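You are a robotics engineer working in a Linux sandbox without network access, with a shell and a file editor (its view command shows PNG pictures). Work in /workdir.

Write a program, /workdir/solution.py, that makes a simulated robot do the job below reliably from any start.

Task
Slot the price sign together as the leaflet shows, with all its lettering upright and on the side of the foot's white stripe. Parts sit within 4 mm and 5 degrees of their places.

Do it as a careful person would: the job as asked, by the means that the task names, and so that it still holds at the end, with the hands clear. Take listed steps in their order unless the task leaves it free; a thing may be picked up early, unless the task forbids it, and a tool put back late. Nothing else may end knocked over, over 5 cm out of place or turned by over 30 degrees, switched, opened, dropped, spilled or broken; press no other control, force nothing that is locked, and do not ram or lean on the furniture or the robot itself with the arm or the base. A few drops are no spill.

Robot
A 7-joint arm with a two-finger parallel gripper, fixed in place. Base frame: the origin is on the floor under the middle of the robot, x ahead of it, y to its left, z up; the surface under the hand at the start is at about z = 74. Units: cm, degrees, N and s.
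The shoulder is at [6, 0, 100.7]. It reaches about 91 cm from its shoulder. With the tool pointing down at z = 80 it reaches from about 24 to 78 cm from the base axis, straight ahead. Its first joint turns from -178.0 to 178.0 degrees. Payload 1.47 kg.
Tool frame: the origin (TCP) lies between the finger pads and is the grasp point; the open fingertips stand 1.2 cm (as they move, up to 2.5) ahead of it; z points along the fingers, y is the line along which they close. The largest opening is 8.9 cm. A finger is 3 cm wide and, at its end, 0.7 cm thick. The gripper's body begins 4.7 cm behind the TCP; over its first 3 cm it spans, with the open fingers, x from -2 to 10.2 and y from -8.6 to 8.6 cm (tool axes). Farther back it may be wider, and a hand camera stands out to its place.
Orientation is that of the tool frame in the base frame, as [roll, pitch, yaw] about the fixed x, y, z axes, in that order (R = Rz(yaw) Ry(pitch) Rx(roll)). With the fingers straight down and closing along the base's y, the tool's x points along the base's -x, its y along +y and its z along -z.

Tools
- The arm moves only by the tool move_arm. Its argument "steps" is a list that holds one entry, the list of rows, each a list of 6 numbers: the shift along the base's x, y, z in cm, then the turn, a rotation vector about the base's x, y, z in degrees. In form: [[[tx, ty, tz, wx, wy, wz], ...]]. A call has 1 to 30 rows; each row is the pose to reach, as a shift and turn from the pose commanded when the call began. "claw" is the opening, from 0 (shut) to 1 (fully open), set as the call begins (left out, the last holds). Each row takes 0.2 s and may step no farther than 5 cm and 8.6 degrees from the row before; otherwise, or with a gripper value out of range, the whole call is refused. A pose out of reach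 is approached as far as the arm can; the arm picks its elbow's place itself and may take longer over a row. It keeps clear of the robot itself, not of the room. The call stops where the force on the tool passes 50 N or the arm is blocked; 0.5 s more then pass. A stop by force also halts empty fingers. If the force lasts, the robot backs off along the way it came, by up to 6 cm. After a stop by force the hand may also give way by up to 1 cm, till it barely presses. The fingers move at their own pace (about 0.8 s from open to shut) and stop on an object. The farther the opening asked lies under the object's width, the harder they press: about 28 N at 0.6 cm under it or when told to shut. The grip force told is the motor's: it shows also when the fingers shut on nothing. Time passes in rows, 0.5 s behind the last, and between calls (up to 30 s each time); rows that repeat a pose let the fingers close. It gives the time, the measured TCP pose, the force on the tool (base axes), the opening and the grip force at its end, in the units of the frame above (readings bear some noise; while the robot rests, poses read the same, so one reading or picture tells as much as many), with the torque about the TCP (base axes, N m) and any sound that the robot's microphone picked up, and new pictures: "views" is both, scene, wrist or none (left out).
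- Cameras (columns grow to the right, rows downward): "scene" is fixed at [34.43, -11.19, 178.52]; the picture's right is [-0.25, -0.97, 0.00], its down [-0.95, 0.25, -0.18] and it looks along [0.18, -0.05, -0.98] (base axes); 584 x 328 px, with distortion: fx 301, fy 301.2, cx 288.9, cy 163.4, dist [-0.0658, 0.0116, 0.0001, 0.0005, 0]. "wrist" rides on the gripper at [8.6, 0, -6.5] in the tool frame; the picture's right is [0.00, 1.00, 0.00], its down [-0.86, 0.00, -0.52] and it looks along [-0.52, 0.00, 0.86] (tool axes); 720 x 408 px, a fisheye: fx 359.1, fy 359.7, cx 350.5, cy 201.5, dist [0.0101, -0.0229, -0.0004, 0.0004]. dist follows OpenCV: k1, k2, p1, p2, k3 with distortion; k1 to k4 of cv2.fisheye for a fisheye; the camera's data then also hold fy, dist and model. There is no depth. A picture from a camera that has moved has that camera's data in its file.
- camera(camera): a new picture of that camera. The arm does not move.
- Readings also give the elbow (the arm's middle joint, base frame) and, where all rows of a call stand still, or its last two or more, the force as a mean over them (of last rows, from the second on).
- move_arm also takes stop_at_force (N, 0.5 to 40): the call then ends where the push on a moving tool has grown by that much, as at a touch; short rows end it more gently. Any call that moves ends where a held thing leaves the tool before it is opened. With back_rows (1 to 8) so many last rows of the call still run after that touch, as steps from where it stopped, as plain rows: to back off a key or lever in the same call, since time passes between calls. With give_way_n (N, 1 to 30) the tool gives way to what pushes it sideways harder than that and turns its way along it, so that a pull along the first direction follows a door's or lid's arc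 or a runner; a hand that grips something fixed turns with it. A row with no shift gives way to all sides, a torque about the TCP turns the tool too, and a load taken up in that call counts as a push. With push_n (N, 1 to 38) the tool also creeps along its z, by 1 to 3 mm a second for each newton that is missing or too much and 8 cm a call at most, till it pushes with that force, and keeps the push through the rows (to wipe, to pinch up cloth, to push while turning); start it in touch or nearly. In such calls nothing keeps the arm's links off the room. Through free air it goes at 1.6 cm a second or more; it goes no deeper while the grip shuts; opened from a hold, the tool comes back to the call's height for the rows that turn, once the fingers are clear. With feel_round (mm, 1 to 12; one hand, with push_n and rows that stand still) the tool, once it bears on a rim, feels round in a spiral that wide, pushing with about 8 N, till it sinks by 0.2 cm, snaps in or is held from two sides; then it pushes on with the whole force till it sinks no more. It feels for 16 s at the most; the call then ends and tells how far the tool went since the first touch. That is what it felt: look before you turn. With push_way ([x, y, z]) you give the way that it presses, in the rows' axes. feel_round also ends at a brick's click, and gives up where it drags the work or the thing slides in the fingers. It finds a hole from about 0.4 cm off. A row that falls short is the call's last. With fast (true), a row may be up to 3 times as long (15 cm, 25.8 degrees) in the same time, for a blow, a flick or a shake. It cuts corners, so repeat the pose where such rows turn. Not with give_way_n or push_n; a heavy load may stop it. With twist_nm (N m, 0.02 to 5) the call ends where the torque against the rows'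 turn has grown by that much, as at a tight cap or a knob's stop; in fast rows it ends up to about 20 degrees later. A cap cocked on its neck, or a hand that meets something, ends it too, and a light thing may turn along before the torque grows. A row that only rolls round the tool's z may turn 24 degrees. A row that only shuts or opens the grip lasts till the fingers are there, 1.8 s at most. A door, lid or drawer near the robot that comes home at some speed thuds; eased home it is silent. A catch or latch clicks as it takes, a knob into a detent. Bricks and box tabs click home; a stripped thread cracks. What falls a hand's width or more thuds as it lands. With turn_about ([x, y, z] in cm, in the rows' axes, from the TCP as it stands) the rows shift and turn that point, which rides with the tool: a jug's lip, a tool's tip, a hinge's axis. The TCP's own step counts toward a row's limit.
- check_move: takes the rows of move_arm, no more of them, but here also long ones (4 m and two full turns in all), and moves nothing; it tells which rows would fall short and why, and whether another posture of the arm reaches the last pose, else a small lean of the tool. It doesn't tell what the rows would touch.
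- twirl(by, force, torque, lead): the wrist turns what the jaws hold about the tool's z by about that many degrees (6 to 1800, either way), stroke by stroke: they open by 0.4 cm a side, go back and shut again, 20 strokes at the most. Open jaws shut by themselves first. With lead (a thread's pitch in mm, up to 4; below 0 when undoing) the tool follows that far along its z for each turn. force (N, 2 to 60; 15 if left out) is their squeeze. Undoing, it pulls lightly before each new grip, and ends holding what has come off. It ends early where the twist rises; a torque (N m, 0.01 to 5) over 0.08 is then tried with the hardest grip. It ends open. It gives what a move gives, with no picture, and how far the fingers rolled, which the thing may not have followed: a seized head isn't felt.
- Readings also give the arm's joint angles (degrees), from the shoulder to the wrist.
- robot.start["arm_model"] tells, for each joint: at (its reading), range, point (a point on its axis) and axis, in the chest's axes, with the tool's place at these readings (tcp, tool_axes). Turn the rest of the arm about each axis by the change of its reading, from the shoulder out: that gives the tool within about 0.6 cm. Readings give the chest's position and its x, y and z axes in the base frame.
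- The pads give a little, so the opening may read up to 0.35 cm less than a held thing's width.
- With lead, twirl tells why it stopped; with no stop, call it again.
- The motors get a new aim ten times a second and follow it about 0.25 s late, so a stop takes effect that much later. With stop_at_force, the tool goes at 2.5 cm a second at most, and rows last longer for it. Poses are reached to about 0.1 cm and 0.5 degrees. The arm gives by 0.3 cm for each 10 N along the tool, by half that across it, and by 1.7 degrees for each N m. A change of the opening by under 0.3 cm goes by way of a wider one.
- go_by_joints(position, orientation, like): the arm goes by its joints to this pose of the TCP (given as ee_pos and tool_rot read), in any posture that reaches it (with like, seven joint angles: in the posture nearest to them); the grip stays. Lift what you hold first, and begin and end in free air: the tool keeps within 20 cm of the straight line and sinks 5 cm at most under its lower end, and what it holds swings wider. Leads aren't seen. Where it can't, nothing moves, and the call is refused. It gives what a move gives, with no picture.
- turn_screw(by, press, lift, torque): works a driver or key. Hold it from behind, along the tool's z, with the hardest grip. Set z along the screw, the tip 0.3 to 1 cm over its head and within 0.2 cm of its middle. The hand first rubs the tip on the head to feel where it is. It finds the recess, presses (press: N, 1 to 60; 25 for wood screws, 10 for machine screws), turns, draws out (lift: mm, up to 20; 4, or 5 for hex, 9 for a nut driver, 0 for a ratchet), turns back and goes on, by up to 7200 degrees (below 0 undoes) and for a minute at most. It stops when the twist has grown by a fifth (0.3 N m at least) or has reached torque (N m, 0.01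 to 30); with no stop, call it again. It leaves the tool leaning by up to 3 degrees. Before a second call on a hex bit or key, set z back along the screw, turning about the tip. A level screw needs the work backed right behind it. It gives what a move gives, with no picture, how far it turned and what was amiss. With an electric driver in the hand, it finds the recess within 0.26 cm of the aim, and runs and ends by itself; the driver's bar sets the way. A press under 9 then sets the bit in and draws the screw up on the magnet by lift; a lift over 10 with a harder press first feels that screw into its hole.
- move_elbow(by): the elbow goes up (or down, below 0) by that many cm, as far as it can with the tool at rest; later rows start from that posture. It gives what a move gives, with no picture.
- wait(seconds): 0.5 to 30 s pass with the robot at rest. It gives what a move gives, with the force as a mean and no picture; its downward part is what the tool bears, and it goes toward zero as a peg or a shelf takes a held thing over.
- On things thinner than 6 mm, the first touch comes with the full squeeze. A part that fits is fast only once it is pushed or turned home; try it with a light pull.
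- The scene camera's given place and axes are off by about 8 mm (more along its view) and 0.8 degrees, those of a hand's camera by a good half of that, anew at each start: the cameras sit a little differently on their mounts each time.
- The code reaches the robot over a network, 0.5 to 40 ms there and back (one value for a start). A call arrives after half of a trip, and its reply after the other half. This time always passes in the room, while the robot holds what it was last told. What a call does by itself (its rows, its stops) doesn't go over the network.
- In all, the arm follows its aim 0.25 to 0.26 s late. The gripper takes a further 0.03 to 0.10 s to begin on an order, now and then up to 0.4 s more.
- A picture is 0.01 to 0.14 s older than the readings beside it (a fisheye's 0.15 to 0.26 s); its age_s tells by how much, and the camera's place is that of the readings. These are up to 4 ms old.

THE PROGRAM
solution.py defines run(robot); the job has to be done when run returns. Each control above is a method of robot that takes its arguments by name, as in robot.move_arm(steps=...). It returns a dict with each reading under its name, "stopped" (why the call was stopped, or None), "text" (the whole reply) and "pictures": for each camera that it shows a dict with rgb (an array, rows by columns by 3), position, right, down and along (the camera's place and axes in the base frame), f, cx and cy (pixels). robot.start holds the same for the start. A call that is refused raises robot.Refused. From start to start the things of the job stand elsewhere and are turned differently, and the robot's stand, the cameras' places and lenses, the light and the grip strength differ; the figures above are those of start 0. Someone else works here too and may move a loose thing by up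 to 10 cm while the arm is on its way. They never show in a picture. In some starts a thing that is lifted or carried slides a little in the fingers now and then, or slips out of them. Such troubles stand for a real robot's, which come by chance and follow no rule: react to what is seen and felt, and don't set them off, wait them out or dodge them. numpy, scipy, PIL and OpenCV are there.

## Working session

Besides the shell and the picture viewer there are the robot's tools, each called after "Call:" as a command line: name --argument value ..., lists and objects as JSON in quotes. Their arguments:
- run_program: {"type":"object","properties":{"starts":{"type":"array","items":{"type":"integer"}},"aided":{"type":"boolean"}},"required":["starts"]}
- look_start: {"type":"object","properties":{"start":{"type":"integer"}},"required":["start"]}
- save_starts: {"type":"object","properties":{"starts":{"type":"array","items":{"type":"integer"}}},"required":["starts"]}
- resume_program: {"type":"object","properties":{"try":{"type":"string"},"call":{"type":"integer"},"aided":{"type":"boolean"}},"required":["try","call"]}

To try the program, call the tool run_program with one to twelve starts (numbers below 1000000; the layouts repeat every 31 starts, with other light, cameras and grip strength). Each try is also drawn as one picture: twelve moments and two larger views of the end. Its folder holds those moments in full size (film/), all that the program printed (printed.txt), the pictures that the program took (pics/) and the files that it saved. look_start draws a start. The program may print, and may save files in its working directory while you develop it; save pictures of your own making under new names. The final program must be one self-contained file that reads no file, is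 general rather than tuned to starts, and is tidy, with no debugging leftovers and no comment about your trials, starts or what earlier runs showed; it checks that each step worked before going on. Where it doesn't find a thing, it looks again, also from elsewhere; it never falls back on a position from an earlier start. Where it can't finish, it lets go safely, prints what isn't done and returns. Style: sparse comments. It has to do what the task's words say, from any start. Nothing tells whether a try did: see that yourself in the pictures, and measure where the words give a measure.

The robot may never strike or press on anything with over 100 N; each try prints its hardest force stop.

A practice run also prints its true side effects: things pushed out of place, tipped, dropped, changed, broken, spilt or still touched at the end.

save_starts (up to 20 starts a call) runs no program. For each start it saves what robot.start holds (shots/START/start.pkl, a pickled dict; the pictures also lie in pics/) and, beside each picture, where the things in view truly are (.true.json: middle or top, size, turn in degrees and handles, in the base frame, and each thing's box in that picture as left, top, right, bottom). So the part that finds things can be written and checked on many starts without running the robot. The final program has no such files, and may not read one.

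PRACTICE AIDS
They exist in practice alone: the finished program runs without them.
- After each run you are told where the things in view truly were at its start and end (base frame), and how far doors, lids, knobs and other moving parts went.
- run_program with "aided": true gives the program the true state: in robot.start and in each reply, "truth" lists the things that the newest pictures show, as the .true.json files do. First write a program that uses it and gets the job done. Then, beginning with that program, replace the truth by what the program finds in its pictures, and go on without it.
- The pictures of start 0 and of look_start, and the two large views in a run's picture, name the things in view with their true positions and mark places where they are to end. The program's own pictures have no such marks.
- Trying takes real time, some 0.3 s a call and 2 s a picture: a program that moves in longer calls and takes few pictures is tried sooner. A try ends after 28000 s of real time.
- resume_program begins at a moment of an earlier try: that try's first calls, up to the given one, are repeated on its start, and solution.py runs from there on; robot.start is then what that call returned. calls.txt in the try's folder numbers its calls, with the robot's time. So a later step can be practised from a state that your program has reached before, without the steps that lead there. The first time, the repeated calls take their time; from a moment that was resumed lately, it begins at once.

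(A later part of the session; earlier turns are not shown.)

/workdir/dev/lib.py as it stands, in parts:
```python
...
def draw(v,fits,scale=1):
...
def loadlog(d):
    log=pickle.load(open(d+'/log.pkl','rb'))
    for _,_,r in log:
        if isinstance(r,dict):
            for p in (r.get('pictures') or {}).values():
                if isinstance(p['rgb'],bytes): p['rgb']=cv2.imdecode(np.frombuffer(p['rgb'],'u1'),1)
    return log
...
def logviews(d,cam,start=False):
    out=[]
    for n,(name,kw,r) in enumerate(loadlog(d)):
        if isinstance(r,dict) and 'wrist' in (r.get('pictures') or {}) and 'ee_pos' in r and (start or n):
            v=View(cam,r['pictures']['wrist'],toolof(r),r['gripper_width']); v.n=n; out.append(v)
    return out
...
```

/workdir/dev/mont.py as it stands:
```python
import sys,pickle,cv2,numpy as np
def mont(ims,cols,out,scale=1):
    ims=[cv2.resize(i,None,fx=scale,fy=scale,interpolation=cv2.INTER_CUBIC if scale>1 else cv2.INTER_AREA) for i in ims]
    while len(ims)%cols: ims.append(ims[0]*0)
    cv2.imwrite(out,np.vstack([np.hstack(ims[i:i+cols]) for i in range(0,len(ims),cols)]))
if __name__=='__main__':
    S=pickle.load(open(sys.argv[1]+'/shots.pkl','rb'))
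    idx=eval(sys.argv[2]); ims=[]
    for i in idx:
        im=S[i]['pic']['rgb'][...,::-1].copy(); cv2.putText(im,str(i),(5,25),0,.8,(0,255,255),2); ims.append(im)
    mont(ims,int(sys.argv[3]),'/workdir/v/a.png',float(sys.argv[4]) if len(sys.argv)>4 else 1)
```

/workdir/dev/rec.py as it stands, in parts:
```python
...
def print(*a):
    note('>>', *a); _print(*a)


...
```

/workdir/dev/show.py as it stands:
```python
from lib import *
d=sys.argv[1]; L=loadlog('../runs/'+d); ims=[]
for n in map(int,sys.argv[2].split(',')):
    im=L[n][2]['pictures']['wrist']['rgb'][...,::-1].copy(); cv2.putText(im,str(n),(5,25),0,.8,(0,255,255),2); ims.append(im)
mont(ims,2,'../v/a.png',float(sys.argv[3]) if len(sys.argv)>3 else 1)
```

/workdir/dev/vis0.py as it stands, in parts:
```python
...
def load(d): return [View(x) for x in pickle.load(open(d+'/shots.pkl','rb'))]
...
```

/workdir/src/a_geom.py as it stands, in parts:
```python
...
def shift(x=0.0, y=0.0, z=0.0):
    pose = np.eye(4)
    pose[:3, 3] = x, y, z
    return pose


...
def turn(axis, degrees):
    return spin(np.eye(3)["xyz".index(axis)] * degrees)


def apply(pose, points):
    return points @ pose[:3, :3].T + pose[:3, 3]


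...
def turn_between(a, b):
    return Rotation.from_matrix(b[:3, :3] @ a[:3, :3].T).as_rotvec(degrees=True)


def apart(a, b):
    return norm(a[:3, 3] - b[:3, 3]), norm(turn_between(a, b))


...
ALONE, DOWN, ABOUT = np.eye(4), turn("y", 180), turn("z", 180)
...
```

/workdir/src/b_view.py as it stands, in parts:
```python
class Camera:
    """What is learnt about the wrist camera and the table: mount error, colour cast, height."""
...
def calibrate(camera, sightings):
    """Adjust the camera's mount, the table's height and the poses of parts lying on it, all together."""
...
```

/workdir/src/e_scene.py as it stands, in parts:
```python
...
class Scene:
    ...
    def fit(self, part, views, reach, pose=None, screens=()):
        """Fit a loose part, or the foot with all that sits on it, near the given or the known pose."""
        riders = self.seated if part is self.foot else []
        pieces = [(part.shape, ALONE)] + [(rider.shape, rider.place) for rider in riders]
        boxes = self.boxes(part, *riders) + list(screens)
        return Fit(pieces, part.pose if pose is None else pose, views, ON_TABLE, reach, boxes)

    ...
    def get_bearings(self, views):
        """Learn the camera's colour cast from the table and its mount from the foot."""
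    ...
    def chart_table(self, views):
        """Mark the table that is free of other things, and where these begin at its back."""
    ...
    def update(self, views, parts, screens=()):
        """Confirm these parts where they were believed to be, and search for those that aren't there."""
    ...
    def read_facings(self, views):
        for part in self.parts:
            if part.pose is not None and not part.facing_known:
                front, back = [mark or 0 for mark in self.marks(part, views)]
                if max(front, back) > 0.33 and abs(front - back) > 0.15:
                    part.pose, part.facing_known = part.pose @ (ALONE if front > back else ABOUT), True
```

```bash
cd /workdir && ls runs/013_start17 runs/013_start8; cat runs/013_start8/printed.txt; cat runs/013_start17/printed.txt; python3 - <<'E'
import sys
sys.path.insert(0,'dev')
import os; os.chdir('dev')
from lib import *
L=loadlog('../runs/013_start8')
for n in (298,299,300):
    print(n,L[n][0],L[n][2]['text'][:1500]); print()
E
```

```text
runs/013_start17:
calls.txt
film
film.png
log.pkl
pics
printed.txt
solution.py
trace.txt

runs/013_start8:
calls.txt
film
film.png
log.pkl
pics
printed.txt
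solution.py
trace.txt
Trouble: the arm was stopped: the held thing left the tool; the commanded pose is now the measured one 512.3
Trouble: the header is no longer where it was 565.3
Trouble: the header is not to be found 618.8
Trouble: the header is not to be found 671.6
calls 364 real 859 cpu 140
Trouble: the blue name slat would not go in 276.1
Trouble: the red name slat is no longer where it was 381.8
Trouble: the header would not go in 1036.7
calls 463 real 1572 cpu 364
Traceback (most recent call last):
  File "solution.py", line 1296, in run
    self.install(*self.steps[len(self.scene.seated)])
    ~~~~~~~~~~~~^^^^^^^^^^^^^^^^^^^^^^^^^^^^^^^^^^^^^
  File "solution.py", line 1277, in install
    goal = self.put(lambda: seat_goals(part, scene.foot.pose, place))
  File "solution.py", line 1125, in put
    raise Trouble(f"the {part.name} would not go in")
<run_path>.Trouble: the header would not go in

During handling of the above exception, another exception occurred:

Traceback (most recent call last):
  File "solution.py", line 1355, in run
    _run(rec)
    ~~~~^^^^^
  File "solution.py", line 1308, in run
    Job(robot).run()
    ~~~~~~~~~~~~~~^^
  File "solution.py", line 1302, in run
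    self.recover()
    ~~~~~~~~~~~~^^
  File "solution.py", line 1289, in recover
    self.survey()
    ~~~~~~~~~~~^^
  File "solution.py", line 974, in survey
    views = [self.look_from(*stop) for stop in tour]
             ~~~~~~~~~~~~~~^^^^^^^
  File "solution.py", line 964, in look_from
    return self.arm.travel(tool, opening=None if self.held else WIDE, look=True)
           ~~~~~~~~~~~~~~~^^^^^^^^^^^^^^^^^^^^^^^^^^^^^^^^^^^^^^^^^^^^^^^^^^^^^^
  File "solution.py", line 624, in travel
    self.swing(joints)
    ~~~~~~~~~~^^^^^^^^
  File "solution.py", line 600, in swing
    raise Trouble("the arm was stopped: " + self.stopped)
<run_path>.Trouble: the arm was stopped: the held thing left the tool; the commanded pose is now the measured one
298 go_by_joints clock: 508.3
ee_pos: [53.99, -34.0, 107.94]
tool_rot: [179.8, -31.2, -0.2]
force: [-0.5, -0.2, -3.2]
wrist_torque: [0.0, 0.04, -0.02]
gripper_width: 3.02
finger_force: 27.9
joint angles: [-36.0, 3.3, -5.6, 104.3, 26.4, 51.0, -54.2]
elbow: [11.15, -4.3, 129.57]
chest position: [-0.01, -0.03, 100.71]
chest axes: [[1.0, -0.0001, -0.0001], [0.0001, 1.0, 0.0], [0.0001, 0.0, 1.0]]

299 move_arm clock: 509.4
ee_pos: [53.99, -33.97, 107.97]
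tool_rot: [179.8, -31.2, -0.2]
force: [0.5, 0.0, -3.5]
mean force: [-0.11, 0.13, -2.45]
wrist_torque: [-0.02, 0.05, -0.01]
gripper_width: 3.02
finger_force: 27.9
joint angles: [-35.9, 3.2, -5.6, 104.3, 26.3, 50.9, -54.1]
elbow: [11.25, -4.38, 129.85]
joints allow a turn about the tool's z of: [230.0, -120.0]
chest position: [-0.01, -0.02, 100.71]
chest axes: [[1.0, 0.0, 0.0], [0.0, 1.0, 0.0], [0.0, 0.0, 1.0]]

300 go_by_joints clock: 512.3
ee_pos: [55.13, -27.72, 100.63]
tool_rot: [-179.8, -3.2, -80.6]
force: [-0.2, -0.9, -0.4]
wrist_torque: [0.02, 0.04, -0.02]
gripper_width: 0.0
finger_force: 22.9
joint angles: [-22.9, 15.5, -6.5, 91.4, -0.7, 71.0, 51.7]
elbow: [17.37, -5.68, 127.55]
chest position: [0.0, -0.02, 100.71]
chest axes: [[1.0, 0.0, -0.0001], [0.0, 1.0, 0.0], [0.0001, 0.0, 1.0]]
heard: thud
stopped: the held thing left the tool; the commanded pose is now the measured one
```

```bash
cd /workdir && grep -v '^   #' runs/013_start1/trace.txt | cut -c1-200 | head -70; cd dev; python3 show.py 013_start1 41,52,152,139 0.9 2>&1 | tail -1; grep -n '#41 \|#52 \|#152 \|#13[5-9] ' ../runs/013_start1/trace.txt | cut -c1-220
```

```text
survey [('foot', (array([ 61.73, -22.12,  75.32]), -77)), ('blue nam', (array([60.22,  3.88, 76.82]), 99)), ('blue pri', (array([72.38, -0.78, 76.82]), -91)), ('red name', (array([49.3 ,  2.19, 76.82]
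sign cost 0
plan upright 0.62 [ 0.   -0.71  0.71] [-0.    1.89 -4.  ] [0. 0. 0.] 4.8 [ -65.48   46.46   14.42   94.05   62.84   31.44 -113.28]
hover [ 0.21 -0.05 -0.  ] 0.033160579060412775
held upright [ 0.12  0.06 -0.32  0.11 -1.39 -0.1 ] [0.04 0.01 0.06 0.21 0.55 0.22] 110 0.83 1.00
bias [ 0.12  0.06 -0.32] [ 0.11 -1.39 -0.1 ]
held upright [-0.24 -0.06  0.17 -0.04  0.91  0.03] [0.04 0.01 0.06 0.21 0.51 0.22] 122 0.74 1.00
SLID 0.3025934337517639 0.9102780518719317
sign [-0.    0.07  0.    0.   -0.   -0.04] [0.01 0.03 0.   0.   0.   0.09] 74 0.61 0.98
lower [ 0.05 -0.02  1.51] [0.  0.4 0.7] True
  push [-0.12  0.79  2.88]
lower [ 0.15 -0.02  1.48] [ 1.2 -0.2  0.1] True
  push [0.45 0.32 4.03]
lower [0.19 0.01 1.41] [ 0.7 -0.1  0.8] True
  push [1.42 0.35 3.78]
lower [ 0.19  0.03 -0.06] [-0.2 -0.3  1. ] True
inspect upright [-0.06  0.04  0.04  0.45  0.38  1.6 ] 242 0.79 1.00 [ 61.63 -22.08  75.32] -77.1
sign cost 0
plan upright 0.73 [ 0.   -0.71  0.71] [-0.    1.89 -4.  ] [0. 0. 0.] 4.8 [ -27.88   49.34  -16.72   89.86   93.17   33.01 -110.05]
>> Trouble: the upright is no longer where it was 102.2
survey [('foot', (array([ 61.69, -22.1 ,  75.32]), -77)), ('blue nam', (array([60.23,  3.86, 76.82]), 99)), ('blue pri', (array([72.4 , -0.79, 76.82]), -91)), ('red name', (array([49.3 ,  2.21, 76.82]
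sign cost 0
plan upright 0.71 [ 0.   -0.71  0.71] [-0.    1.89 -4.  ] [0. 0. 0.] 4.8 [ -27.88   49.38  -16.73   89.8    93.13   33.03 -110.01]
>> Trouble: the upright is no longer where it was 130.8
survey [('foot', (array([ 61.71, -22.1 ,  75.32]), -77)), ('blue nam', (array([60.25,  3.87, 76.82]), 99)), ('blue pri', (array([72.41, -0.79, 76.82]), -91)), ('red name', (array([49.31,  2.22, 76.82]
sign cost 0
plan upright 0.71 [ 0.   -0.71  0.71] [-0.    1.89 -4.  ] [0. 0. 0.] 4.8 [ -27.85   49.38  -16.72   89.81   93.15   33.   -110.01]
hover [ 0.09 -0.01 -0.  ] 0.07994854441883321
held upright [ 0.03  0.05 -0.22  0.01 -0.14 -0.03] [0.04 0.01 0.06 0.21 0.58 0.22] 110 0.96 1.00
bias [ 0.03  0.05 -0.22] [ 0.01 -0.14 -0.03]
held upright [-0.1  -0.08  0.13 -0.11  0.21  0.07] [0.05 0.01 0.06 0.22 0.67 0.22] 109 0.87 1.00
SLID 0.1851749700560245 0.24465617853516133
sign [ 0.02  0.12  0.    0.    0.   -0.06] [0.01 0.01 0.   0.   0.   0.1 ] 248 0.49 1.00
held upright [-0.1   0.05  0.04  0.12  0.51 -0.14] [0.04 0.01 0.06 0.22 0.54 0.21] 111 0.87 1.00
sign [ 0.08  0.2   0.    0.    0.   -0.26] [0.01 0.01 0.   0.   0.   0.1 ] 251 0.83 1.00
lower [0.1  0.1  1.46] [2.  0.1 0.6] True
  push [1.8  0.43 3.73]
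lower [0.14 0.16 0.68] [1.3 0.3 2.2] False
lower [ 0.15  0.13 -0.07] [ 0.6 -0.1  0.6] True
inspect upright [-0.    0.01  0.05  0.42  0.08  0.37] 178 0.85 1.00 [ 61.63 -22.09  75.32] -77.1
sign cost 0
plan upright 2.45 [ 0.   -0.71  0.71] [-0.    1.89 -4.  ] [0. 0. 0.] 4.8 [-64.55  79.56   7.27  33.27  41.96  62.23 -95.  ]
hover [0.23 0.01 0.  ] 0.00665705114895854
held upright [ 0.09  0.05 -0.35  0.12 -1.2  -0.09] [0.05 0.01 0.06 0.21 0.55 0.22] 110 0.83 1.00
bias [ 0.09  0.05 -0.35] [ 0.12 -1.2  -0.09]
held upright [-0.19 -0.06  0.18 -0.1   0.99  0.09] [0.04 0.01 0.06 0.21 0.51 0.22] 111 0.73 1.00
SLID 0.27113632534626037 0.9996374571900558
sign [ 0.11 -0.12  0.    0.   -0.    0.06] [0.02 0.02 0.   0.   0.   0.08] 314 0.77 1.00
lower [0.02 0.12 1.47] [1.  0.9 0.5] True
  push [ 0.7  -0.38  1.32]
lower [0.11 0.06 0.84] [ 1.   0.  -0.2] False
lower [ 0.23  0.03 -0.09] [1.5 0.2 0. ] True
inspect upright [ 0.01 -0.02  0.14  0.36  0.49  0.53] 242 0.87 1.00 [ 61.63 -22.07  75.32] -77.0
sign cost 0
>> Trouble: the arm found no way 
survey [('foot', (array([ 61.68, -22.08,  75.32]), -77)), ('blue nam', (array([60.23,  3.86, 76.82]), 99)), ('blue pri', (array([72.4 , -0.79, 76.82]), -91)), ('red name', (array([49.3 ,  2.2 , 76.82]
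sign cost 0
plan blue name slat 0.43 [-0.  0. -1.] [0.  0.  3.1] [0. 0. 0.] 3.2 [ 13.17  26.9   -9.72 110.79   6.45  42.81  81.17]
>> Trouble: the blue name slat is no longer where it was 293.6
KeyError: 'wrist'
60:   #41 102.2 move [62.55, -42.93, 84.97] [179.8, -44.8, -4.2] [-25, 40, -19, 93, 82, 34, -99] F [0.09, -0.26, -0.46] w 4.88 PIC  
75:   #52 130.8 move [62.48, -42.98, 84.81] [-179.8, -45.1, -4.6] [-25, 40, -19, 93, 83, 34, -99] F [0.01, 0.15, -0.54] w 4.85 PIC  
189:   #135 259.7 go_b [49.61, 3.59, 108.67] [-161.0, 11.3, -127.7] [-45, -35, 41, 127, 25, 59, 115] F [-0.7, -0.3, -0.4] w 8.89   
191:   #137 260.7 go_b [47.99, 5.28, 104.48] [-158.0, 5.4, -130.0] [-49, -42, 50, 133, 26, 57, 118] F [0.2, -0.2, -0.4] w 8.89   
193:   #139 261.8 go_b [47.08, 5.33, 101.95] [-156.0, 1.8, -131.7] [-51, -46, 55, 136, 27, 55, 119] F [0.7, 0.7, 0.1] w 8.89   
210:   #152 293.6 move [60.17, 4.02, 86.46] [179.8, -0.2, -81.4] [15, 20, -12, 108, 5, 51, 82] F [-0.13, 0.07, -0.02] w 3.16 PIC  
```

```bash
cd /workdir/dev; grep -n 'survey' ../runs/013_start1/trace.txt | head -1 | cut -c1-900; sed -n 183,196p ../runs/013_start1/trace.txt | cut -c1-250; python3 - <<'E'
from lib import *
L=loadlog('../runs/013_start1')
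t=L[41][2]['truth']; print(type(t)); print(t if not isinstance(t,dict) else t.keys())
print(L[0][2].keys())
E
python3 show.py 013_start1 41,52,152,153 0.9 2>&1 | tail -1;  python3 show.py 013_start1 41,52,152 0.9
```

```text
9:survey [('foot', (array([ 61.73, -22.12,  75.32]), -77)), ('blue nam', (array([60.22,  3.88, 76.82]), 99)), ('blue pri', (array([72.38, -0.78, 76.82]), -91)), ('red name', (array([49.3 ,  2.19, 76.82]), 99)), ('red pric', (array([77.9 , -0.85, 76.82]), -91)), ('yellow n', (array([54.78,  3.01, 76.82]), 99)), ('yellow p', (array([66.87, -0.68, 76.82]), -91)), ('name sla', (array([54.78,  3.  , 74.78]), 99)), ('price sl', (array([72.36, -0.83, 74.78]), 89)), ('header', (array([ 45.07, -27.26,  76.17]), 75)), ('upright', (array([ 66.37, -43.38,  75.02]), 85)), ('upright', (array([ 56.22, -48.92,  75.02]), 93)), ('upright', (array([ 57.78, -59.93,  75.02]), 103))] [-0.52 -0.07  0.29] 73.91594841866753
   #131 253.9 go_b [53.54, -29.66, 101.72] [-180.0, 9.2, -137.3] [-23, 15, -14, 91, 13, 73, 96] F [0.3, 0.4, 0.4] w 8.89   
   #132 255.0 move [53.57, -29.61, 101.71] [-180.0, 9.2, -137.3] [-23, 15, -13, 91, 13, 73, 96] F [0.04, 0.08, 0.02] w 8.89 PIC  
inspect upright [ 0.01 -0.02  0.14  0.36  0.49  0.53] 242 0.87 1.00 [ 61.63 -22.07  75.32] -77.0
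sign cost 0
   #133 258.4 go_b [52.79, -5.24, 112.43] [-167.4, 18.9, -128.3] [-38, -18, 22, 115, 21, 64, 108] F [-0.7, 0.6, 0.0] w 8.89   
   # go_by_joints REFUSED it found no way there; nothing moved
   #135 259.7 go_b [49.61, 3.59, 108.67] [-161.0, 11.3, -127.7] [-45, -35, 41, 127, 25, 59, 115] F [-0.7, -0.3, -0.4] w 8.89   
   # go_by_joints REFUSED it found no way there; nothing moved
   #137 260.7 go_b [47.99, 5.28, 104.48] [-158.0, 5.4, -130.0] [-49, -42, 50, 133, 26, 57, 118] F [0.2, -0.2, -0.4] w 8.89   
   # go_by_joints REFUSED it found no way there; nothing moved
   #139 261.8 go_b [47.08, 5.33, 101.95] [-156.0, 1.8, -131.7] [-51, -46, 55, 136, 27, 55, 119] F [0.7, 0.7, 0.1] w 8.89   
   # go_by_joints REFUSED it found no way there; nothing moved
>> Trouble: the arm found no way 
   #141 264.6 go_b [55.98, 13.99, 107.97] [179.8, -30.8, 0.1] [18, -13, 0, 123, -14, 40, 27] F [-0.5, -0.4, -0.2] w 8.89   
<class 'list'>
[{'name': 'sign foot', 'centre': [61.7, -22.1, 75.4], 'size': [29.0, 9.0, 2.8], 'yaw': -77.0, 'tilt': 0, 'foot_top_z': [74.0, 76.8]}, {'name': 'grooved upright', 'centre': [66.4, -43.3, 75.1], 'size': [2.4, 2.2, 17.8], 'yaw': -95.0, 'tilt': 90, 'foot_top_z': [74.0, 76.2]}, {'name': 'grooved upright', 'centre': [62.5, -26.0, 83.8], 'size': [2.4, 2.2, 17.8], 'yaw': 103.0, 'tilt': 0, 'foot_top_z': [74.9, 92.7]}, {'name': 'grooved upright', 'centre': [57.8, -59.9, 75.1], 'size': [2.4, 2.2, 17.8], 'yaw': -77.0, 'tilt': 90, 'foot_top_z': [74.0, 76.2]}, {'name': 'blue name slat', 'centre': [60.1, 3.9, 76.9], 'size': [14.1, 0.8, 4.6], 'yaw': -81.0, 'tilt': 0, 'foot_top_z': [74.6, 79.2]}, {'name': 'yellow name slat', 'centre': [54.7, 3.0, 76.9], 'size': [14.1, 0.8, 4.6], 'yaw': -81.0, 'tilt': 0, 'foot_top_z': [74.6, 79.2]}, {'name': 'blue price slat', 'centre':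 [72.3, -0.7, 76.9], 'size': [6.1, 0.8, 4.6], 'yaw': -91.0, 'tilt': 0, 'foot_top_z': [74.6, 79.2]}, {'name': 'red price slat', 'centre': [77.8, -0.8, 76.9], 'size': [6.1, 0.8, 4.6], 'yaw': -91.0, 'tilt': 0, 'foot_top_z': [74.6, 79.2]}, {'name': 'yellow price slat', 'centre': [66.8, -0.7, 76.9], 'size': [6.1, 0.8, 4.6], 'yaw': -91.0, 'tilt': 0, 'foot_top_z': [74.6, 79.2]}, {'name': 'header rail', 'centre': [45.1, -27.2, 76.2], 'size': [28.0, 3.0, 4.5], 'yaw': -105.0, 'tilt': 0, 'foot_top_z': [74.0, 78.5]}, {'name': 'price sign leaflet', 'centre': [90.5, -38.3, 87.3], 'size': [42.0, 19.3, 26.5], 'yaw': -85.0, 'tilt': 0, 'foot_top_z': [74.0, 100.5]}, {'name': 'plastic cup', 'centre': [91.5, -11.0, 80.4], 'size': [7.2, 6.9, 12.8], 'yaw': 90.0, 'tilt': 180, 'foot_top_z': [74.0, 86.8]}, {'name': 'price slat rest', 'centre': [72.3, -0.7, 74.8], 'size': [4.9, 14.4, 1.6], 'yaw': -91.0, 'tilt': 0, 'foot_top_z': [74.0, 75.6]}]
dict_keys(['stopped', 'text', 'clock', 'ee_pos', 'tool_rot', 'force', 'wrist_torque', 'gripper_width', 'finger_force', 'joint angles', 'elbow', 'chest position', 'chest axes', 'truth', 'pictures', 'arm_model'])
IndexError: list index out of range
```

View /workdir/v/a.png

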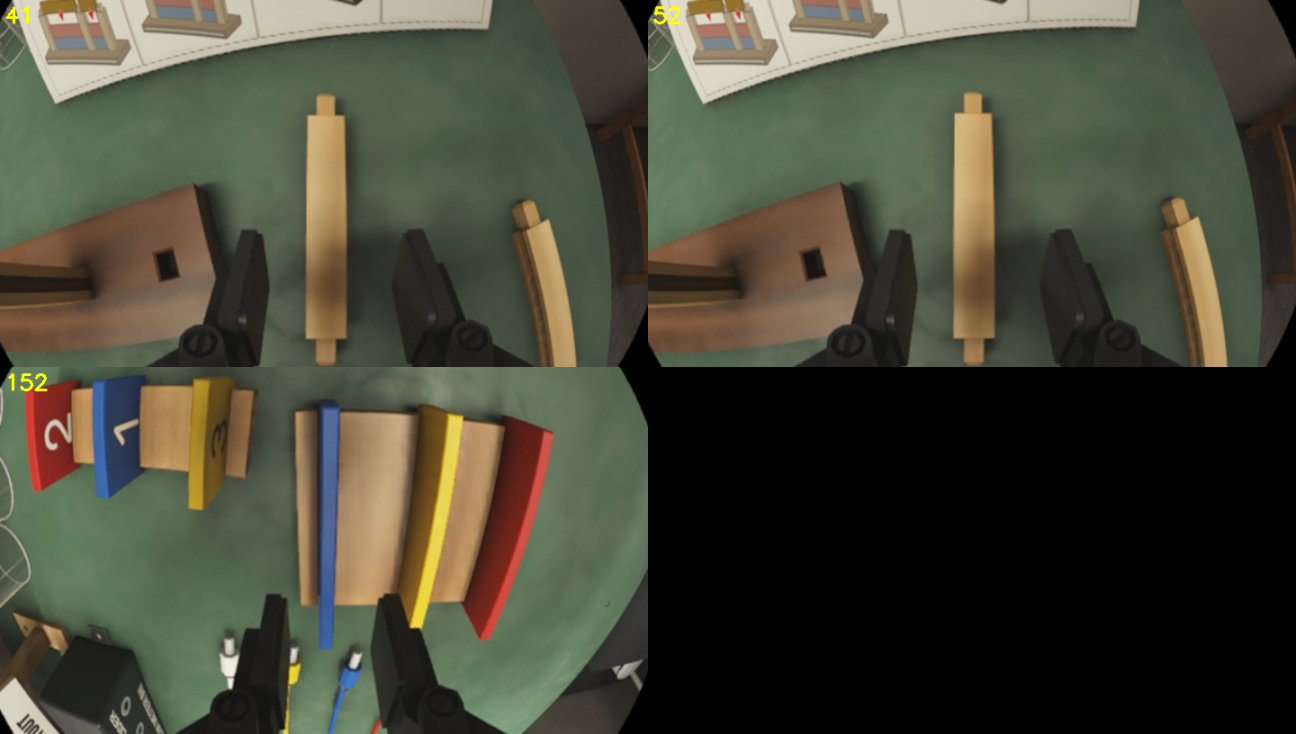

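```bash
cd /workdir/dev; cat >> lib.py <<'E'
def calib(run):
    """camera + scene after the first survey, cached"""
    f=f'../runs/{run}/calib.pkl'
    cam=Camera(); V=logviews('../runs/'+run,cam); sc=Scene(cam)
    if os.path.exists(f):
        d=pickle.load(open(f,'rb')); cam.__dict__.update(d[0])
        for p,(pose,k) in zip(sc.parts,d[1]): p.pose,p.facing_known=pose,k
        sc.free=d[2]
    else:
        v=V[:4]; sc.get_bearings(v); lost=sc.update(v,list(sc.parts)); sc.calibrate(v,(0.6,0.3)); sc.update(v,lost); sc.chart_table(v); sc.read_facings(v)
        pickle.dump((cam.__dict__,[(p.pose,p.facing_known) for p in sc.parts],sc.free),open(f,'wb'))
    return cam,sc,{v.n:v for v in V}
E
cat > f1.py <<'E'
from lib import *
cam,sc,V=calib('013_start1'); print(cam.mount[:3,3],turn_between(ALONE,cam.mount),cam.table)
ims=[]
for n,part in ((41,sc.uprights[0]),(52,sc.uprights[0]),(152,sc.slats[0])):
    print(part.pose[:3,3])
    for reach in (0.4,1.2):
        f=sc.fit(part,[V[n]],reach); print(n,reach,f.change,f.seen,f.match,f.tint)
    ims.append(draw(V[n],[f],2)[:, 360:1080])
mont(ims,3,'../v/a.png')
E
OMP_NUM_THREADS=1 python3 f1.py
```

```text
[-0.52 -0.07  0.29] [ 0.21 -0.19  0.04] 73.91594841866753
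[ 66.37 -43.38  75.02]
41 0.4 [ 0.11  0.02  0.   -0.   -0.   -0.02] 163.99999999948025 0.29864294700391714 1.0
41 1.2 [ 0.07  0.02  0.   -0.    0.   -0.01] 163.99999999948056 0.42211202510082174 1.0
[ 66.37 -43.38  75.02]
52 0.4 [ 0.19  0.04  0.   -0.    0.   -0.02] 163.99999999948523 0.44836017861826855 1.0
52 1.2 [ 0.18  0.04  0.   -0.    0.   -0.  ] 163.99999999948534 0.4784292069158878 1.0
[60.22  3.88 76.82]
152 0.4 [-0.1  -0.02  0.    0.   -0.   -0.06] 195.99999999958953 0.3930563341016407 1.0
152 1.2 [-0.1  -0.02  0.    0.   -0.   -0.06] 195.9999999995896 0.3932249159703208 1.0
```

View /workdir/v/a.png

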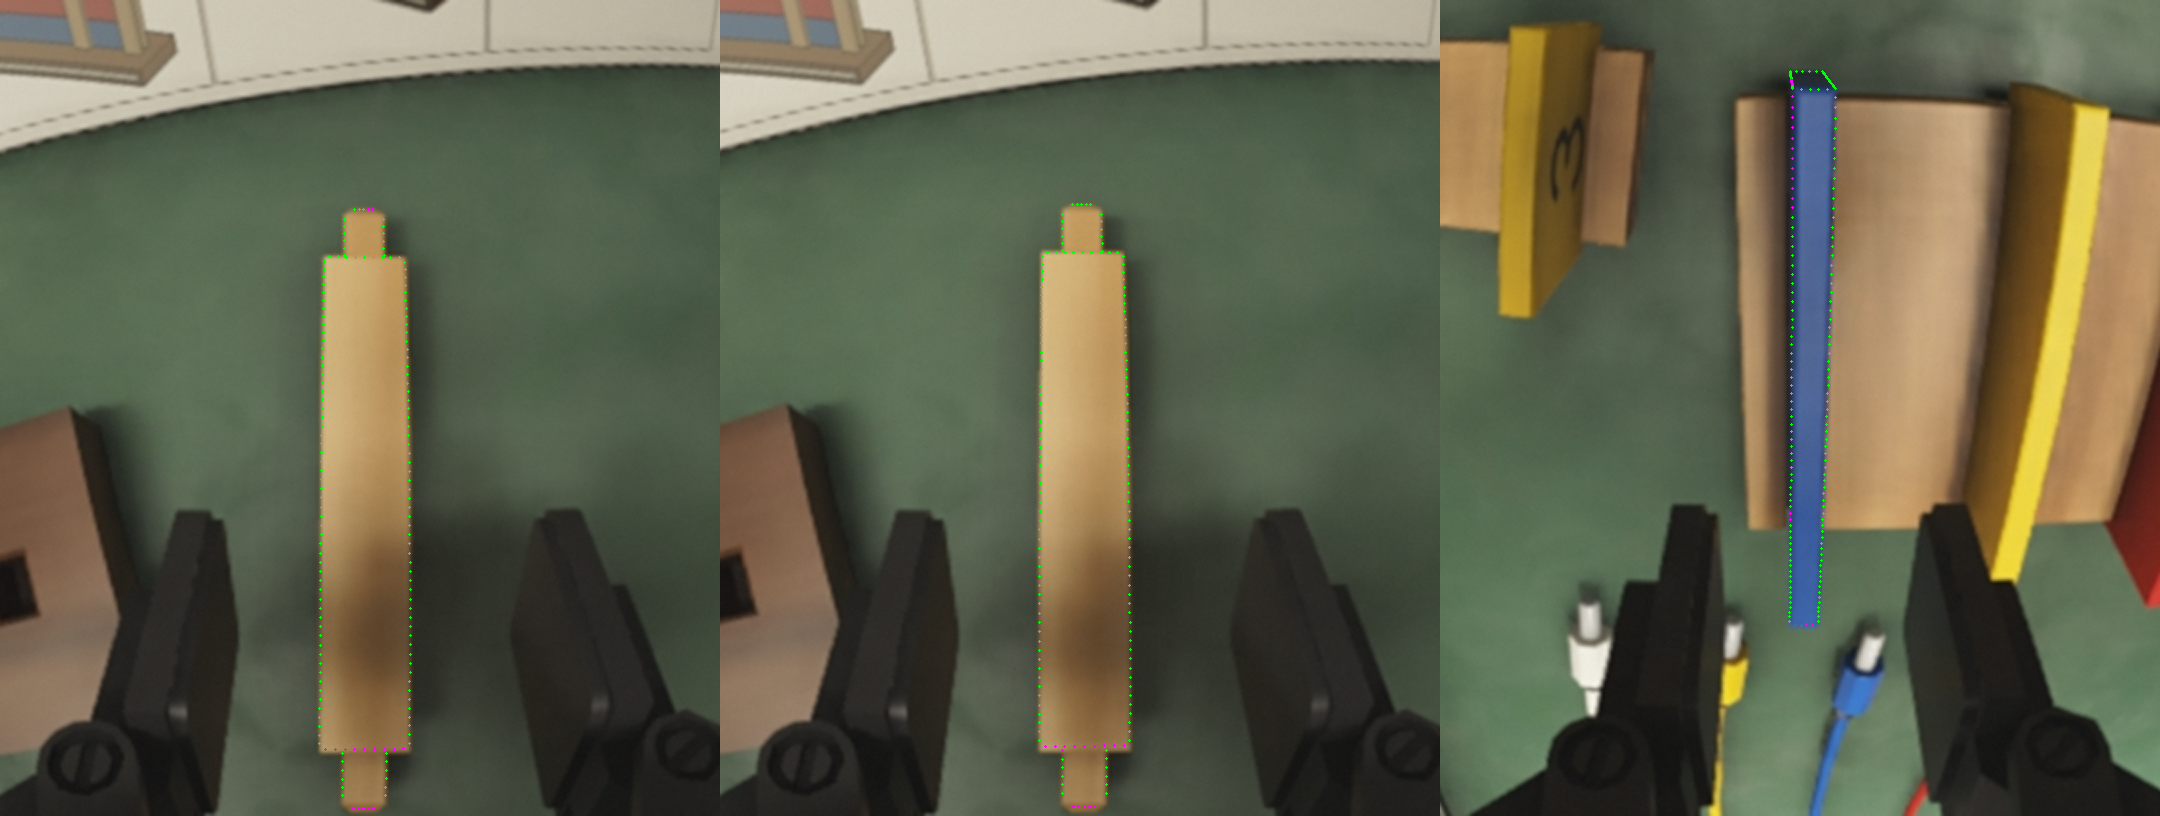

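```bash
cd /workdir/dev; cat > s1.py <<'E'
from lib import *
# truth of seated parts in the foot's frame, at each picture where it changed
d=sys.argv[1]; L=loadlog('../runs/'+d); foot=None; last={}
for n,(name,kw,r) in enumerate(L):
    if not(isinstance(r,dict) and r.get('truth') and r.get('pictures')): continue
    for t in r['truth']:
        if t['name']=='sign foot':
            f=shift(*t['centre'])@turn('z',t['yaw'])
            if foot is None or apart(f,foot)[0]>0.15 or apart(f,foot)[1]>0.5: print(n,'foot',t['centre'],t['yaw'])
            foot=f
    if foot is None: continue
    for t in r['truth']:
        p=apply(inv(foot),np.array(t['centre']))
        if t['name']!='sign foot' and abs(p[0])<15 and abs(p[1])<2 and p[2]<19 and ('slat' in t['name'] or 'upright' in t['name'] or 'header' in t['name']):
            k=t['name']+(str(int(round(p[0]/4))) if 'upright' in t['name'] else '')
            if k not in last or norm(last[k][0]-p)>0.15 or last[k][1]!=t['tilt']:
                print(n,r['clock'],k,p,'tilt',t['tilt'],'yaw',t['yaw']); last[k]=(p,t['tilt'])
E
python3 s1.py 013_start2; echo; python3 s1.py 013_start17; grep -v '^   #' ../runs/013_start2/trace.txt | cut -c1-160 | sed -n '/plan blue name/,/plan blue price/p'; grep -v '^   #' ../runs/013_start17/trace.txt | cut -c1-160 | sed -n '/plan blue name/,/plan header/p' | grep -v '^survey\|^held'
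```

```text
0 foot [70.8, -19.1, 75.4] 89.0
24 foot [67.5, -17.9, 75.4] 89.0
38 95.1 grooved upright1 [ 4.1   0.27 13.6 ] tilt 0 yaw 89.0
51 110.5 grooved upright1 [4.   0.07 8.4 ] tilt 0 yaw 89.0
83 175.8 grooved upright3 [11.6  0.1 13.3] tilt 0 yaw 89.0
99 201.2 grooved upright3 [11.5  0.   8.4] tilt 0 yaw 89.0
115 228.5 grooved upright-3 [-11.6  -0.   13.4] tilt 0 yaw 89.0
125 241.5 grooved upright-3 [-11.5  -0.    8.4] tilt 0 yaw 89.0
177 327.0 grooved upright1 [ 4.4  -0.02  8.4 ] tilt 3 yaw 89.0
177 327.0 blue name slat [-3.3   0.04  7.1 ] tilt 33 yaw 88.0
196 355.6 grooved upright-3 [-11.7  -0.    8.4] tilt 1 yaw 89.0
208 372.7 grooved upright1 [ 4.3  -0.02  8.4 ] tilt 2 yaw 89.0
216 385.9 grooved upright-3 [-11.7  -0.    8.4] tilt 2 yaw 89.0
239 440.2 grooved upright1 [ 4.3  -0.02  8.4 ] tilt 3 yaw 89.0
239 440.2 blue name slat [-3.3   0.04  7.  ] tilt 32 yaw 88.0
271 490.9 grooved upright-3 [-11.9   -0.01   8.4 ] tilt 3 yaw 89.0
271 490.9 grooved upright1 [ 4.3  -0.02  8.4 ] tilt 2 yaw 89.0
291 516.9 grooved upright1 [ 4.3  -0.02  8.4 ] tilt 3 yaw 89.0

0 foot [60.0, -17.3, 75.4] -89.0
19 67.1 grooved upright1 [ 3.9   0.03 13.4 ] tilt 0 yaw 91.0
32 83.1 grooved upright1 [ 4.1  -0.07  8.4 ] tilt 0 yaw 91.0
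44 109.6 grooved upright3 [11.6 -0.  13.1] tilt 0 yaw 91.0
56 123.6 grooved upright3 [11.6 -0.   8.4] tilt 0 yaw 91.0
74 153.0 grooved upright-3 [-11.4  -0.   13.3] tilt 0 yaw 91.0
85 169.8 grooved upright-3 [-11.4  -0.    8.4] tilt 0 yaw 91.0
191 326.1 blue name slat [-3.8  -0.03  3.7 ] tilt 0 yaw -89.0
217 369.6 blue price slat [ 7.8  -0.04  3.7 ] tilt 0 yaw -89.0
252 440.1 red name slat [-3.8  -0.03  8.3 ] tilt 0 yaw -89.0
274 479.8 red price slat [ 7.7  -0.03  8.3 ] tilt 0 yaw -89.0
296 515.1 yellow name slat [-3.7  -0.04 12.9 ] tilt 0 yaw -89.0
317 548.5 grooved upright-3 [-11.5   0.    8.4] tilt 1 yaw 91.0
317 548.5 yellow name slat [-3.9  -0.03 12.9 ] tilt 0 yaw -89.0
317 548.5 yellow price slat [ 7.7   0.07 12.9 ] tilt 0 yaw -90.0
plan blue name slat 0.45 [ 0.  0. -1.] [0.  0.  3.1] [0. 0. 0.] 3.2 [ -4.49  27.25  11.92 110.23  -7.92  43.3  -97.73]
hover [ 0.06 -0.02  0.  ] 0.06441598153887515
held blue name slat [-0.04  0.06  0.06  0.58 -0.02  0.05] [0.01 0.01 0.06 0.13 0.26 0.04] 163 0.84 1.00
bias [-0.04  0.06  0.06] [ 0.58 -0.02  0.05]
held blue name slat [-0.07 -0.    0.08 -0.1   0.3  -0.04] [0.01 0.01 0.07 0.13 0.29 0.04] 169 0.87 0.98
sign [ 0.14  7.59 -0.    0.    0.    0.03] [0.01 0.08 0.   0.   0.   0.07] 194 0.10 1.00
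held blue name slat [-0.09  0.01  0.04 -0.25  0.12  0.06] [0.01 0.01 0.06 0.13 0.27 0.04] 167 0.87 0.99
sign [ 0.15  8.61  0.   -0.   -0.   -0.07] [0.01 0.07 0.   0.   0.   0.07] 204 0.13 1.00
held blue name slat [-0.1  -0.01  0.07 -0.31  0.17  0.05] [0.01 0.01 0.06 0.13 0.29 0.04] 171 0.88 0.98
SLID 0.12062693494849923 0.3609662254695331
sign [ 0.17  8.53  0.    0.   -0.   -0.02] [0.01 0.08 0.   0.   0.   0.06] 185 0.10 1.00
held blue name slat [ 0.01  0.01 -0.03 -0.08 -0.02 -0.07] [0.01 0.01 0.06 0.12 0.26 0.04] 168 0.86 0.99
sign [ 0.15  7.93 -0.    0.    0.    0.03] [0.01 0.08 0.   0.   0.   0.07] 204 0.11 1.00
held blue name slat [ 0.02  0.02  0.02 -0.1   0.14 -0.  ] [0.01 0.01 0.06 0.12 0.25 0.04] 169 0.86 0.99
sign [ 0.02  0.36 -0.   -0.    0.   -0.37] [0.01 0.05 0.   0.   0.   0.07] 148 0.14 0.99
held blue name slat [ 0.02  0.01 -0.02 -0.09  0.15  0.01] [0.01 0.01 0.06 0.12 0.25 0.04] 171 0.86 0.99
sign [ 0.2   8.48 -0.    0.    0.   -0.24] [0.01 0.07 0.   0.   0.   0.06] 191 0.12 1.00
held blue name slat [-0.01 -0.01  0.02 -0.13  0.13 -0.04] [0.01 0.01 0.06 0.12 0.26 0.04] 173 0.85 0.98
sign [ 0.06  0.14 -0.    0.    0.   -0.24] [0.01 0.02 0.   0.   0.   0.06] 162 0.61 1.00
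lower [-0.01  0.04 15.71] [ 0.1  0.4 -0.3] True
  push [-0.21 -0.19  3.66]
lower [ 0.01 -0.12  6.78] [-1.5 -3.6 -1.4] True
  push [-0.06 -3.84  1.98]
lower [ 0.02 -0.24  5.23] [-0.3 -3.2  1.2] False
lower [-0.04 -0.22  4.68] [ 0.5 -4.4  2. ] False
inspect blue name slat [  0.7   -0.01   3.01   0.51 -18.17  -7.06] 225 0.29 1.00 [ 67.35 -17.88  75.5 ] 88.9
sign cost 0
plan blue price slat 0.3 [ 0.  0. -1.] [0.  0.  3.1] [0. 0. 0.] 3.2 [ -3.53  54.13   9.83  63.92  -8.95  62.64 -71.41]
plan blue name slat 0.31 [ 0.  0. -1.] [0.  0.  3.1] [0. 0. 0.] 3.2 [  0.3    9.82  -2.08 135.95   0.63  34.24 -84.16]
hover [ 0.08 -0.02 -0.  ] 0.06501179686993042
bias [-0.06  0.04  0.11] [-0.42 -0.03  0.04]
sign [-0.03  1.28 -0.    0.    0.   -0.08] [0.01 0.02 0.   0.   0.   0.07] 152 0.42 0.90
sign [ 0.12 -4.34 -0.   -0.   -0.    0.13] [0.01 0.07 0.   0.   0.   0.07] 217 0.10 0.84
sign [ 0.   -0.27 -0.   -0.    0.    0.15] [0.01 0.02 0.   0.   0.   0.06] 164 0.35 0.99
sign [ 0.04 -0.3  -0.   -0.    0.   -0.04] [0.01 0.03 0.   0.   0.   0.06] 181 0.26 0.88
sign [ 0.01 -0.18 -0.   -0.    0.    0.05] [0.01 0.01 0.   0.   0.   0.06] 165 0.61 0.99
lower [ 0.07 -0.06 15.22] [ 0.4 -0.4 -1.1] False
lower [ 0.06 -0.1  13.99] [-0.4  0.   0.8] True
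  push [-0.15 -0.25  3.95]
lower [ 0.09  0.01 14.03] [ 0.2 -0.3 -0.6] True
  push [0.1  0.01 3.8 ]
lower [ 0.1  -0.04 13.99] [-0.3  0.9  0.7] True
  push [-0.26  0.25  3.95]
lower [ 0.09 -0.07 14.03] [0.3 0.  1.1] True
  push [-0.36 -0.1   4.63]
lower [ 0.17 -0.11 14.01] [-0.2 -1.   2.1] True
  push [0.36 0.13 3.9 ]
lower [ 0.1  -0.15 14.  ] [-0.2  0.3  0.6] True
  push [ 0.11 -0.68  4.18]
lower [ 0.1  -0.13 14.  ] [0.1 0.  1.8] True
  push [-0.6   0.19  4.5 ]
sign [ 0.12 -7.05 -0.    0.    0.    0.01] [0.01 0.07 0.   0.   0.   0.08] 191 0.13 0.80
sign [-0.   -0.3  -0.   -0.    0.    0.08] [0.01 0.02 0.   0.   0.   0.06] 165 0.30 0.99
sign [ 0.03 -0.15 -0.   -0.    0.   -0.07] [0.01 0.01 0.   0.   0.   0.06] 168 0.65 0.99
lower [ 0.18  0.01 15.89] [ 0.2 -0.3  0.4] True
sign [ 0.11 -7.72 -0.    0.   -0.   -0.  ] [0.02 0.08 0.   0.   0.   0.1 ] 182 0.13 0.80
sign [ 0.12 -6.01 -0.    0.    0.    0.06] [0.01 0.03 0.   0.   0.   0.07] 201 0.26 0.87
>> Trouble: the blue name slat would not go in 276.1
sign cost 0
SLID 0.5655674907532252 0.6876066435254141
sign [ 0.11 -8.07  0.    0.   -0.   -0.04] [0.01 0.08 0.   0.   0.   0.07] 211 0.12 1.00
sign [ 0.02 -0.14  0.   -0.    0.   -0.05] [0.01 0.01 0.   0.   0.   0.06] 159 0.62 0.99
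lower [ 0.01 -0.05 15.16] [ 0.2 -0.5 -0.2] False
lower [-0.16  0.05  4.81] [ 0.7 -0.5  0.1] False
lower [-0.06  0.06  3.82] [ 0.7  0.2 -0.3] False
inspect blue name slat [-0.01  0.03  0.02  1.71 -0.24  0.11] 198 1.00 0.88 [ 60.01 -17.28  75.45] -89.2
sign cost 0
plan blue price slat 0.41 [-0.  0. -1.] [0.  0.  3.1] [0. 0. 0.] 3.2 [ 10.87  56.23 -10.63  60.25   9.79  64.32  76.55]
hover [0.   0.13 0.  ] 0.47711083903314455
bias [0.02 0.07 0.05] [-0.08 -0.04 -0.21]
SLID 0.034420398327798356 0.8011073127472612
sign [-0.04 -0.22 -0.   -0.   -0.    0.2 ] [0.01 0.02 0.   0.   0.   0.05] 472 0.17 0.96
sign [ 0.01  0.01  0.   -0.   -0.   -0.19] [0.01 0.01 0.   0.   0.   0.04] 471 0.74 0.98
lower [-0.03 -0.01 15.13] [1.1 0.8 0. ] False
lower [-0.05 -0.05  5.14] [-0.2  0.2 -0.6] False
lower [-0.04 -0.02  4.55] [-0.1 -0.2 -0.9] False
inspect blue price slat [-0.   -0.   -0.14  0.1  -0.08  0.05] 52 1.00 0.96 [ 59.97 -17.29  75.45] -89.1
sign cost 0
plan red name slat 1.61 [ 0.  0. -1.] [0.  0.  3.1] [0. 0. 0.] 3.2 [  0.99  -8.19  -0.74 158.01  -0.21  30.18 -81.47]
>> Trouble: the red name slat is no longer where it was 381.8
sign cost 0
plan red name slat 1.5 [ 0.  0. -1.] [0.  0.  3.1] [0. 0. 0.] 3.2 [  1.02  -8.14  -0.75 157.96  -0.21  30.19 -81.37]
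hover [ 0.05 -0.03 -0.  ] 0.04055713664757198
bias [-0.03  0.05  0.08] [0.31 0.09 0.05]
sign [-0.01 -0.21 -0.   -0.    0.   -0.1 ] [0.01 0.01 0.   0.   0.   0.06] 161 0.84 0.99
lower [-0.01  0.12 10.69] [-0.4  0.3  0.2] False
lower [-0.09  0.06  0.69] [ 0.6  0.2 -0.9] False
lower [-0.02  0.06  0.02] [-0.4 -0.3  0.2] True
inspect red name slat [-0.02  0.03 -0.02  2.02 -0.49 -0.05] 197 1.00 0.79 [ 60.02 -17.26  75.45] -89.4
sign cost 0
plan red price slat 2.26 [ 0.  0. -1.] [0.  0.  3.1] [9. 0. 0.] 3.4000000000000004 [ -2.22  60.99  14.55  54.82 -13.23  56.66 -94.26]
hover [ 0.21 -0.12  0.  ] 0.4060247812864881
bias [0.04 0.07 0.08] [ 0.31 -2.48  0.04]
SLID 0.092745735708143 1.796121605140841
sign [-0.02 -0.05 -0.    0.    0.   -0.19] [0.01 0.01 0.   0.   0.   0.06] 449 0.83 0.92
lower [-0.01  0.04 10.59] [-0.5 -0.8 -0.2] False
lower [-0.09 -0.05  0.69] [-0.1 -0.1 -0.7] False
lower [-0.04 -0.05 -0.05] [0.5 0.8 1.3] True
inspect red price slat [-0.01  0.01 -0.06  1.67 -0.59  0.31] 65 0.97 0.81 [ 60.02 -17.27  75.45] -89.3
sign cost 0
plan yellow name slat 0.39 [ 0.  0. -1.] [0.  0.  3.1] [0. 0. 0.] 3.2 [  0.83   1.3   -1.74 147.15   0.07  31.55 -82.82]
hover [ 0.05 -0.02 -0.  ] 0.07973277110191755
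bias [-0.01  0.02  0.1 ] [ 0.39  0.24 -0.01]
sign [-0.04 -0.19 -0.   -0.    0.    0.09] [0.01 0.01 0.   0.   0.   0.06] 161 0.84 0.99
lower [-0.07  0.05  5.93] [-0.4  0.4 -1. ] False
lower [-0.1  -0.08  0.67] [ 0.4  0.5 -0.4] False
lower [-0.08  0.01 -0.03] [-0.1  0.2  0. ] True
inspect yellow name slat [ 0.    0.   -0.06  1.89  0.14  0.42] 142 0.99 1.00 [ 60.08 -17.28  75.45] -89.6
sign cost 0
plan yellow price slat 0.4 [ 0.  0. -1.] [0.  0.  3.1] [0. 0. 0.] 3.2 [ -5.65  43.46  13.11  83.34 -11.06  54.47 -94.53]
hover [ 0.16 -0.01 -0.  ] 0.04820740019650436
bias [ 0.1   0.05 -0.07] [0.29 0.45 0.09]
SLID 0.24651720954347056 1.4227388244181494
sign [-0.05  0.01 -0.    0.    0.    0.15] [0.01 0.01 0.   0.   0.   0.06] 448 0.75 0.91
lower [0.   0.   6.01] [-0.2  0.   0.1] False
lower [0.   0.01 0.58] [-0.3 -0.8  0. ] False
lower [ 0.13 -0.09 -0.16] [ 0.5 -0.1  3.5] False
lower [ 0.15 -0.08 -0.13] [-0.1 -0.7  2.4] True
inspect yellow price slat [-0.    0.03  0.06  2.88  0.18 -0.01] 71 1.00 1.00 [ 60.08 -17.24  75.45] -89.5
sign cost 0
plan header 0.46 [-0.  0. -1.] [0.  0.  1.8] [0. 0. 0.] 5.4 [ -40.41   11.88   -0.61  137.45    0.24   30.68 -102.34]
```

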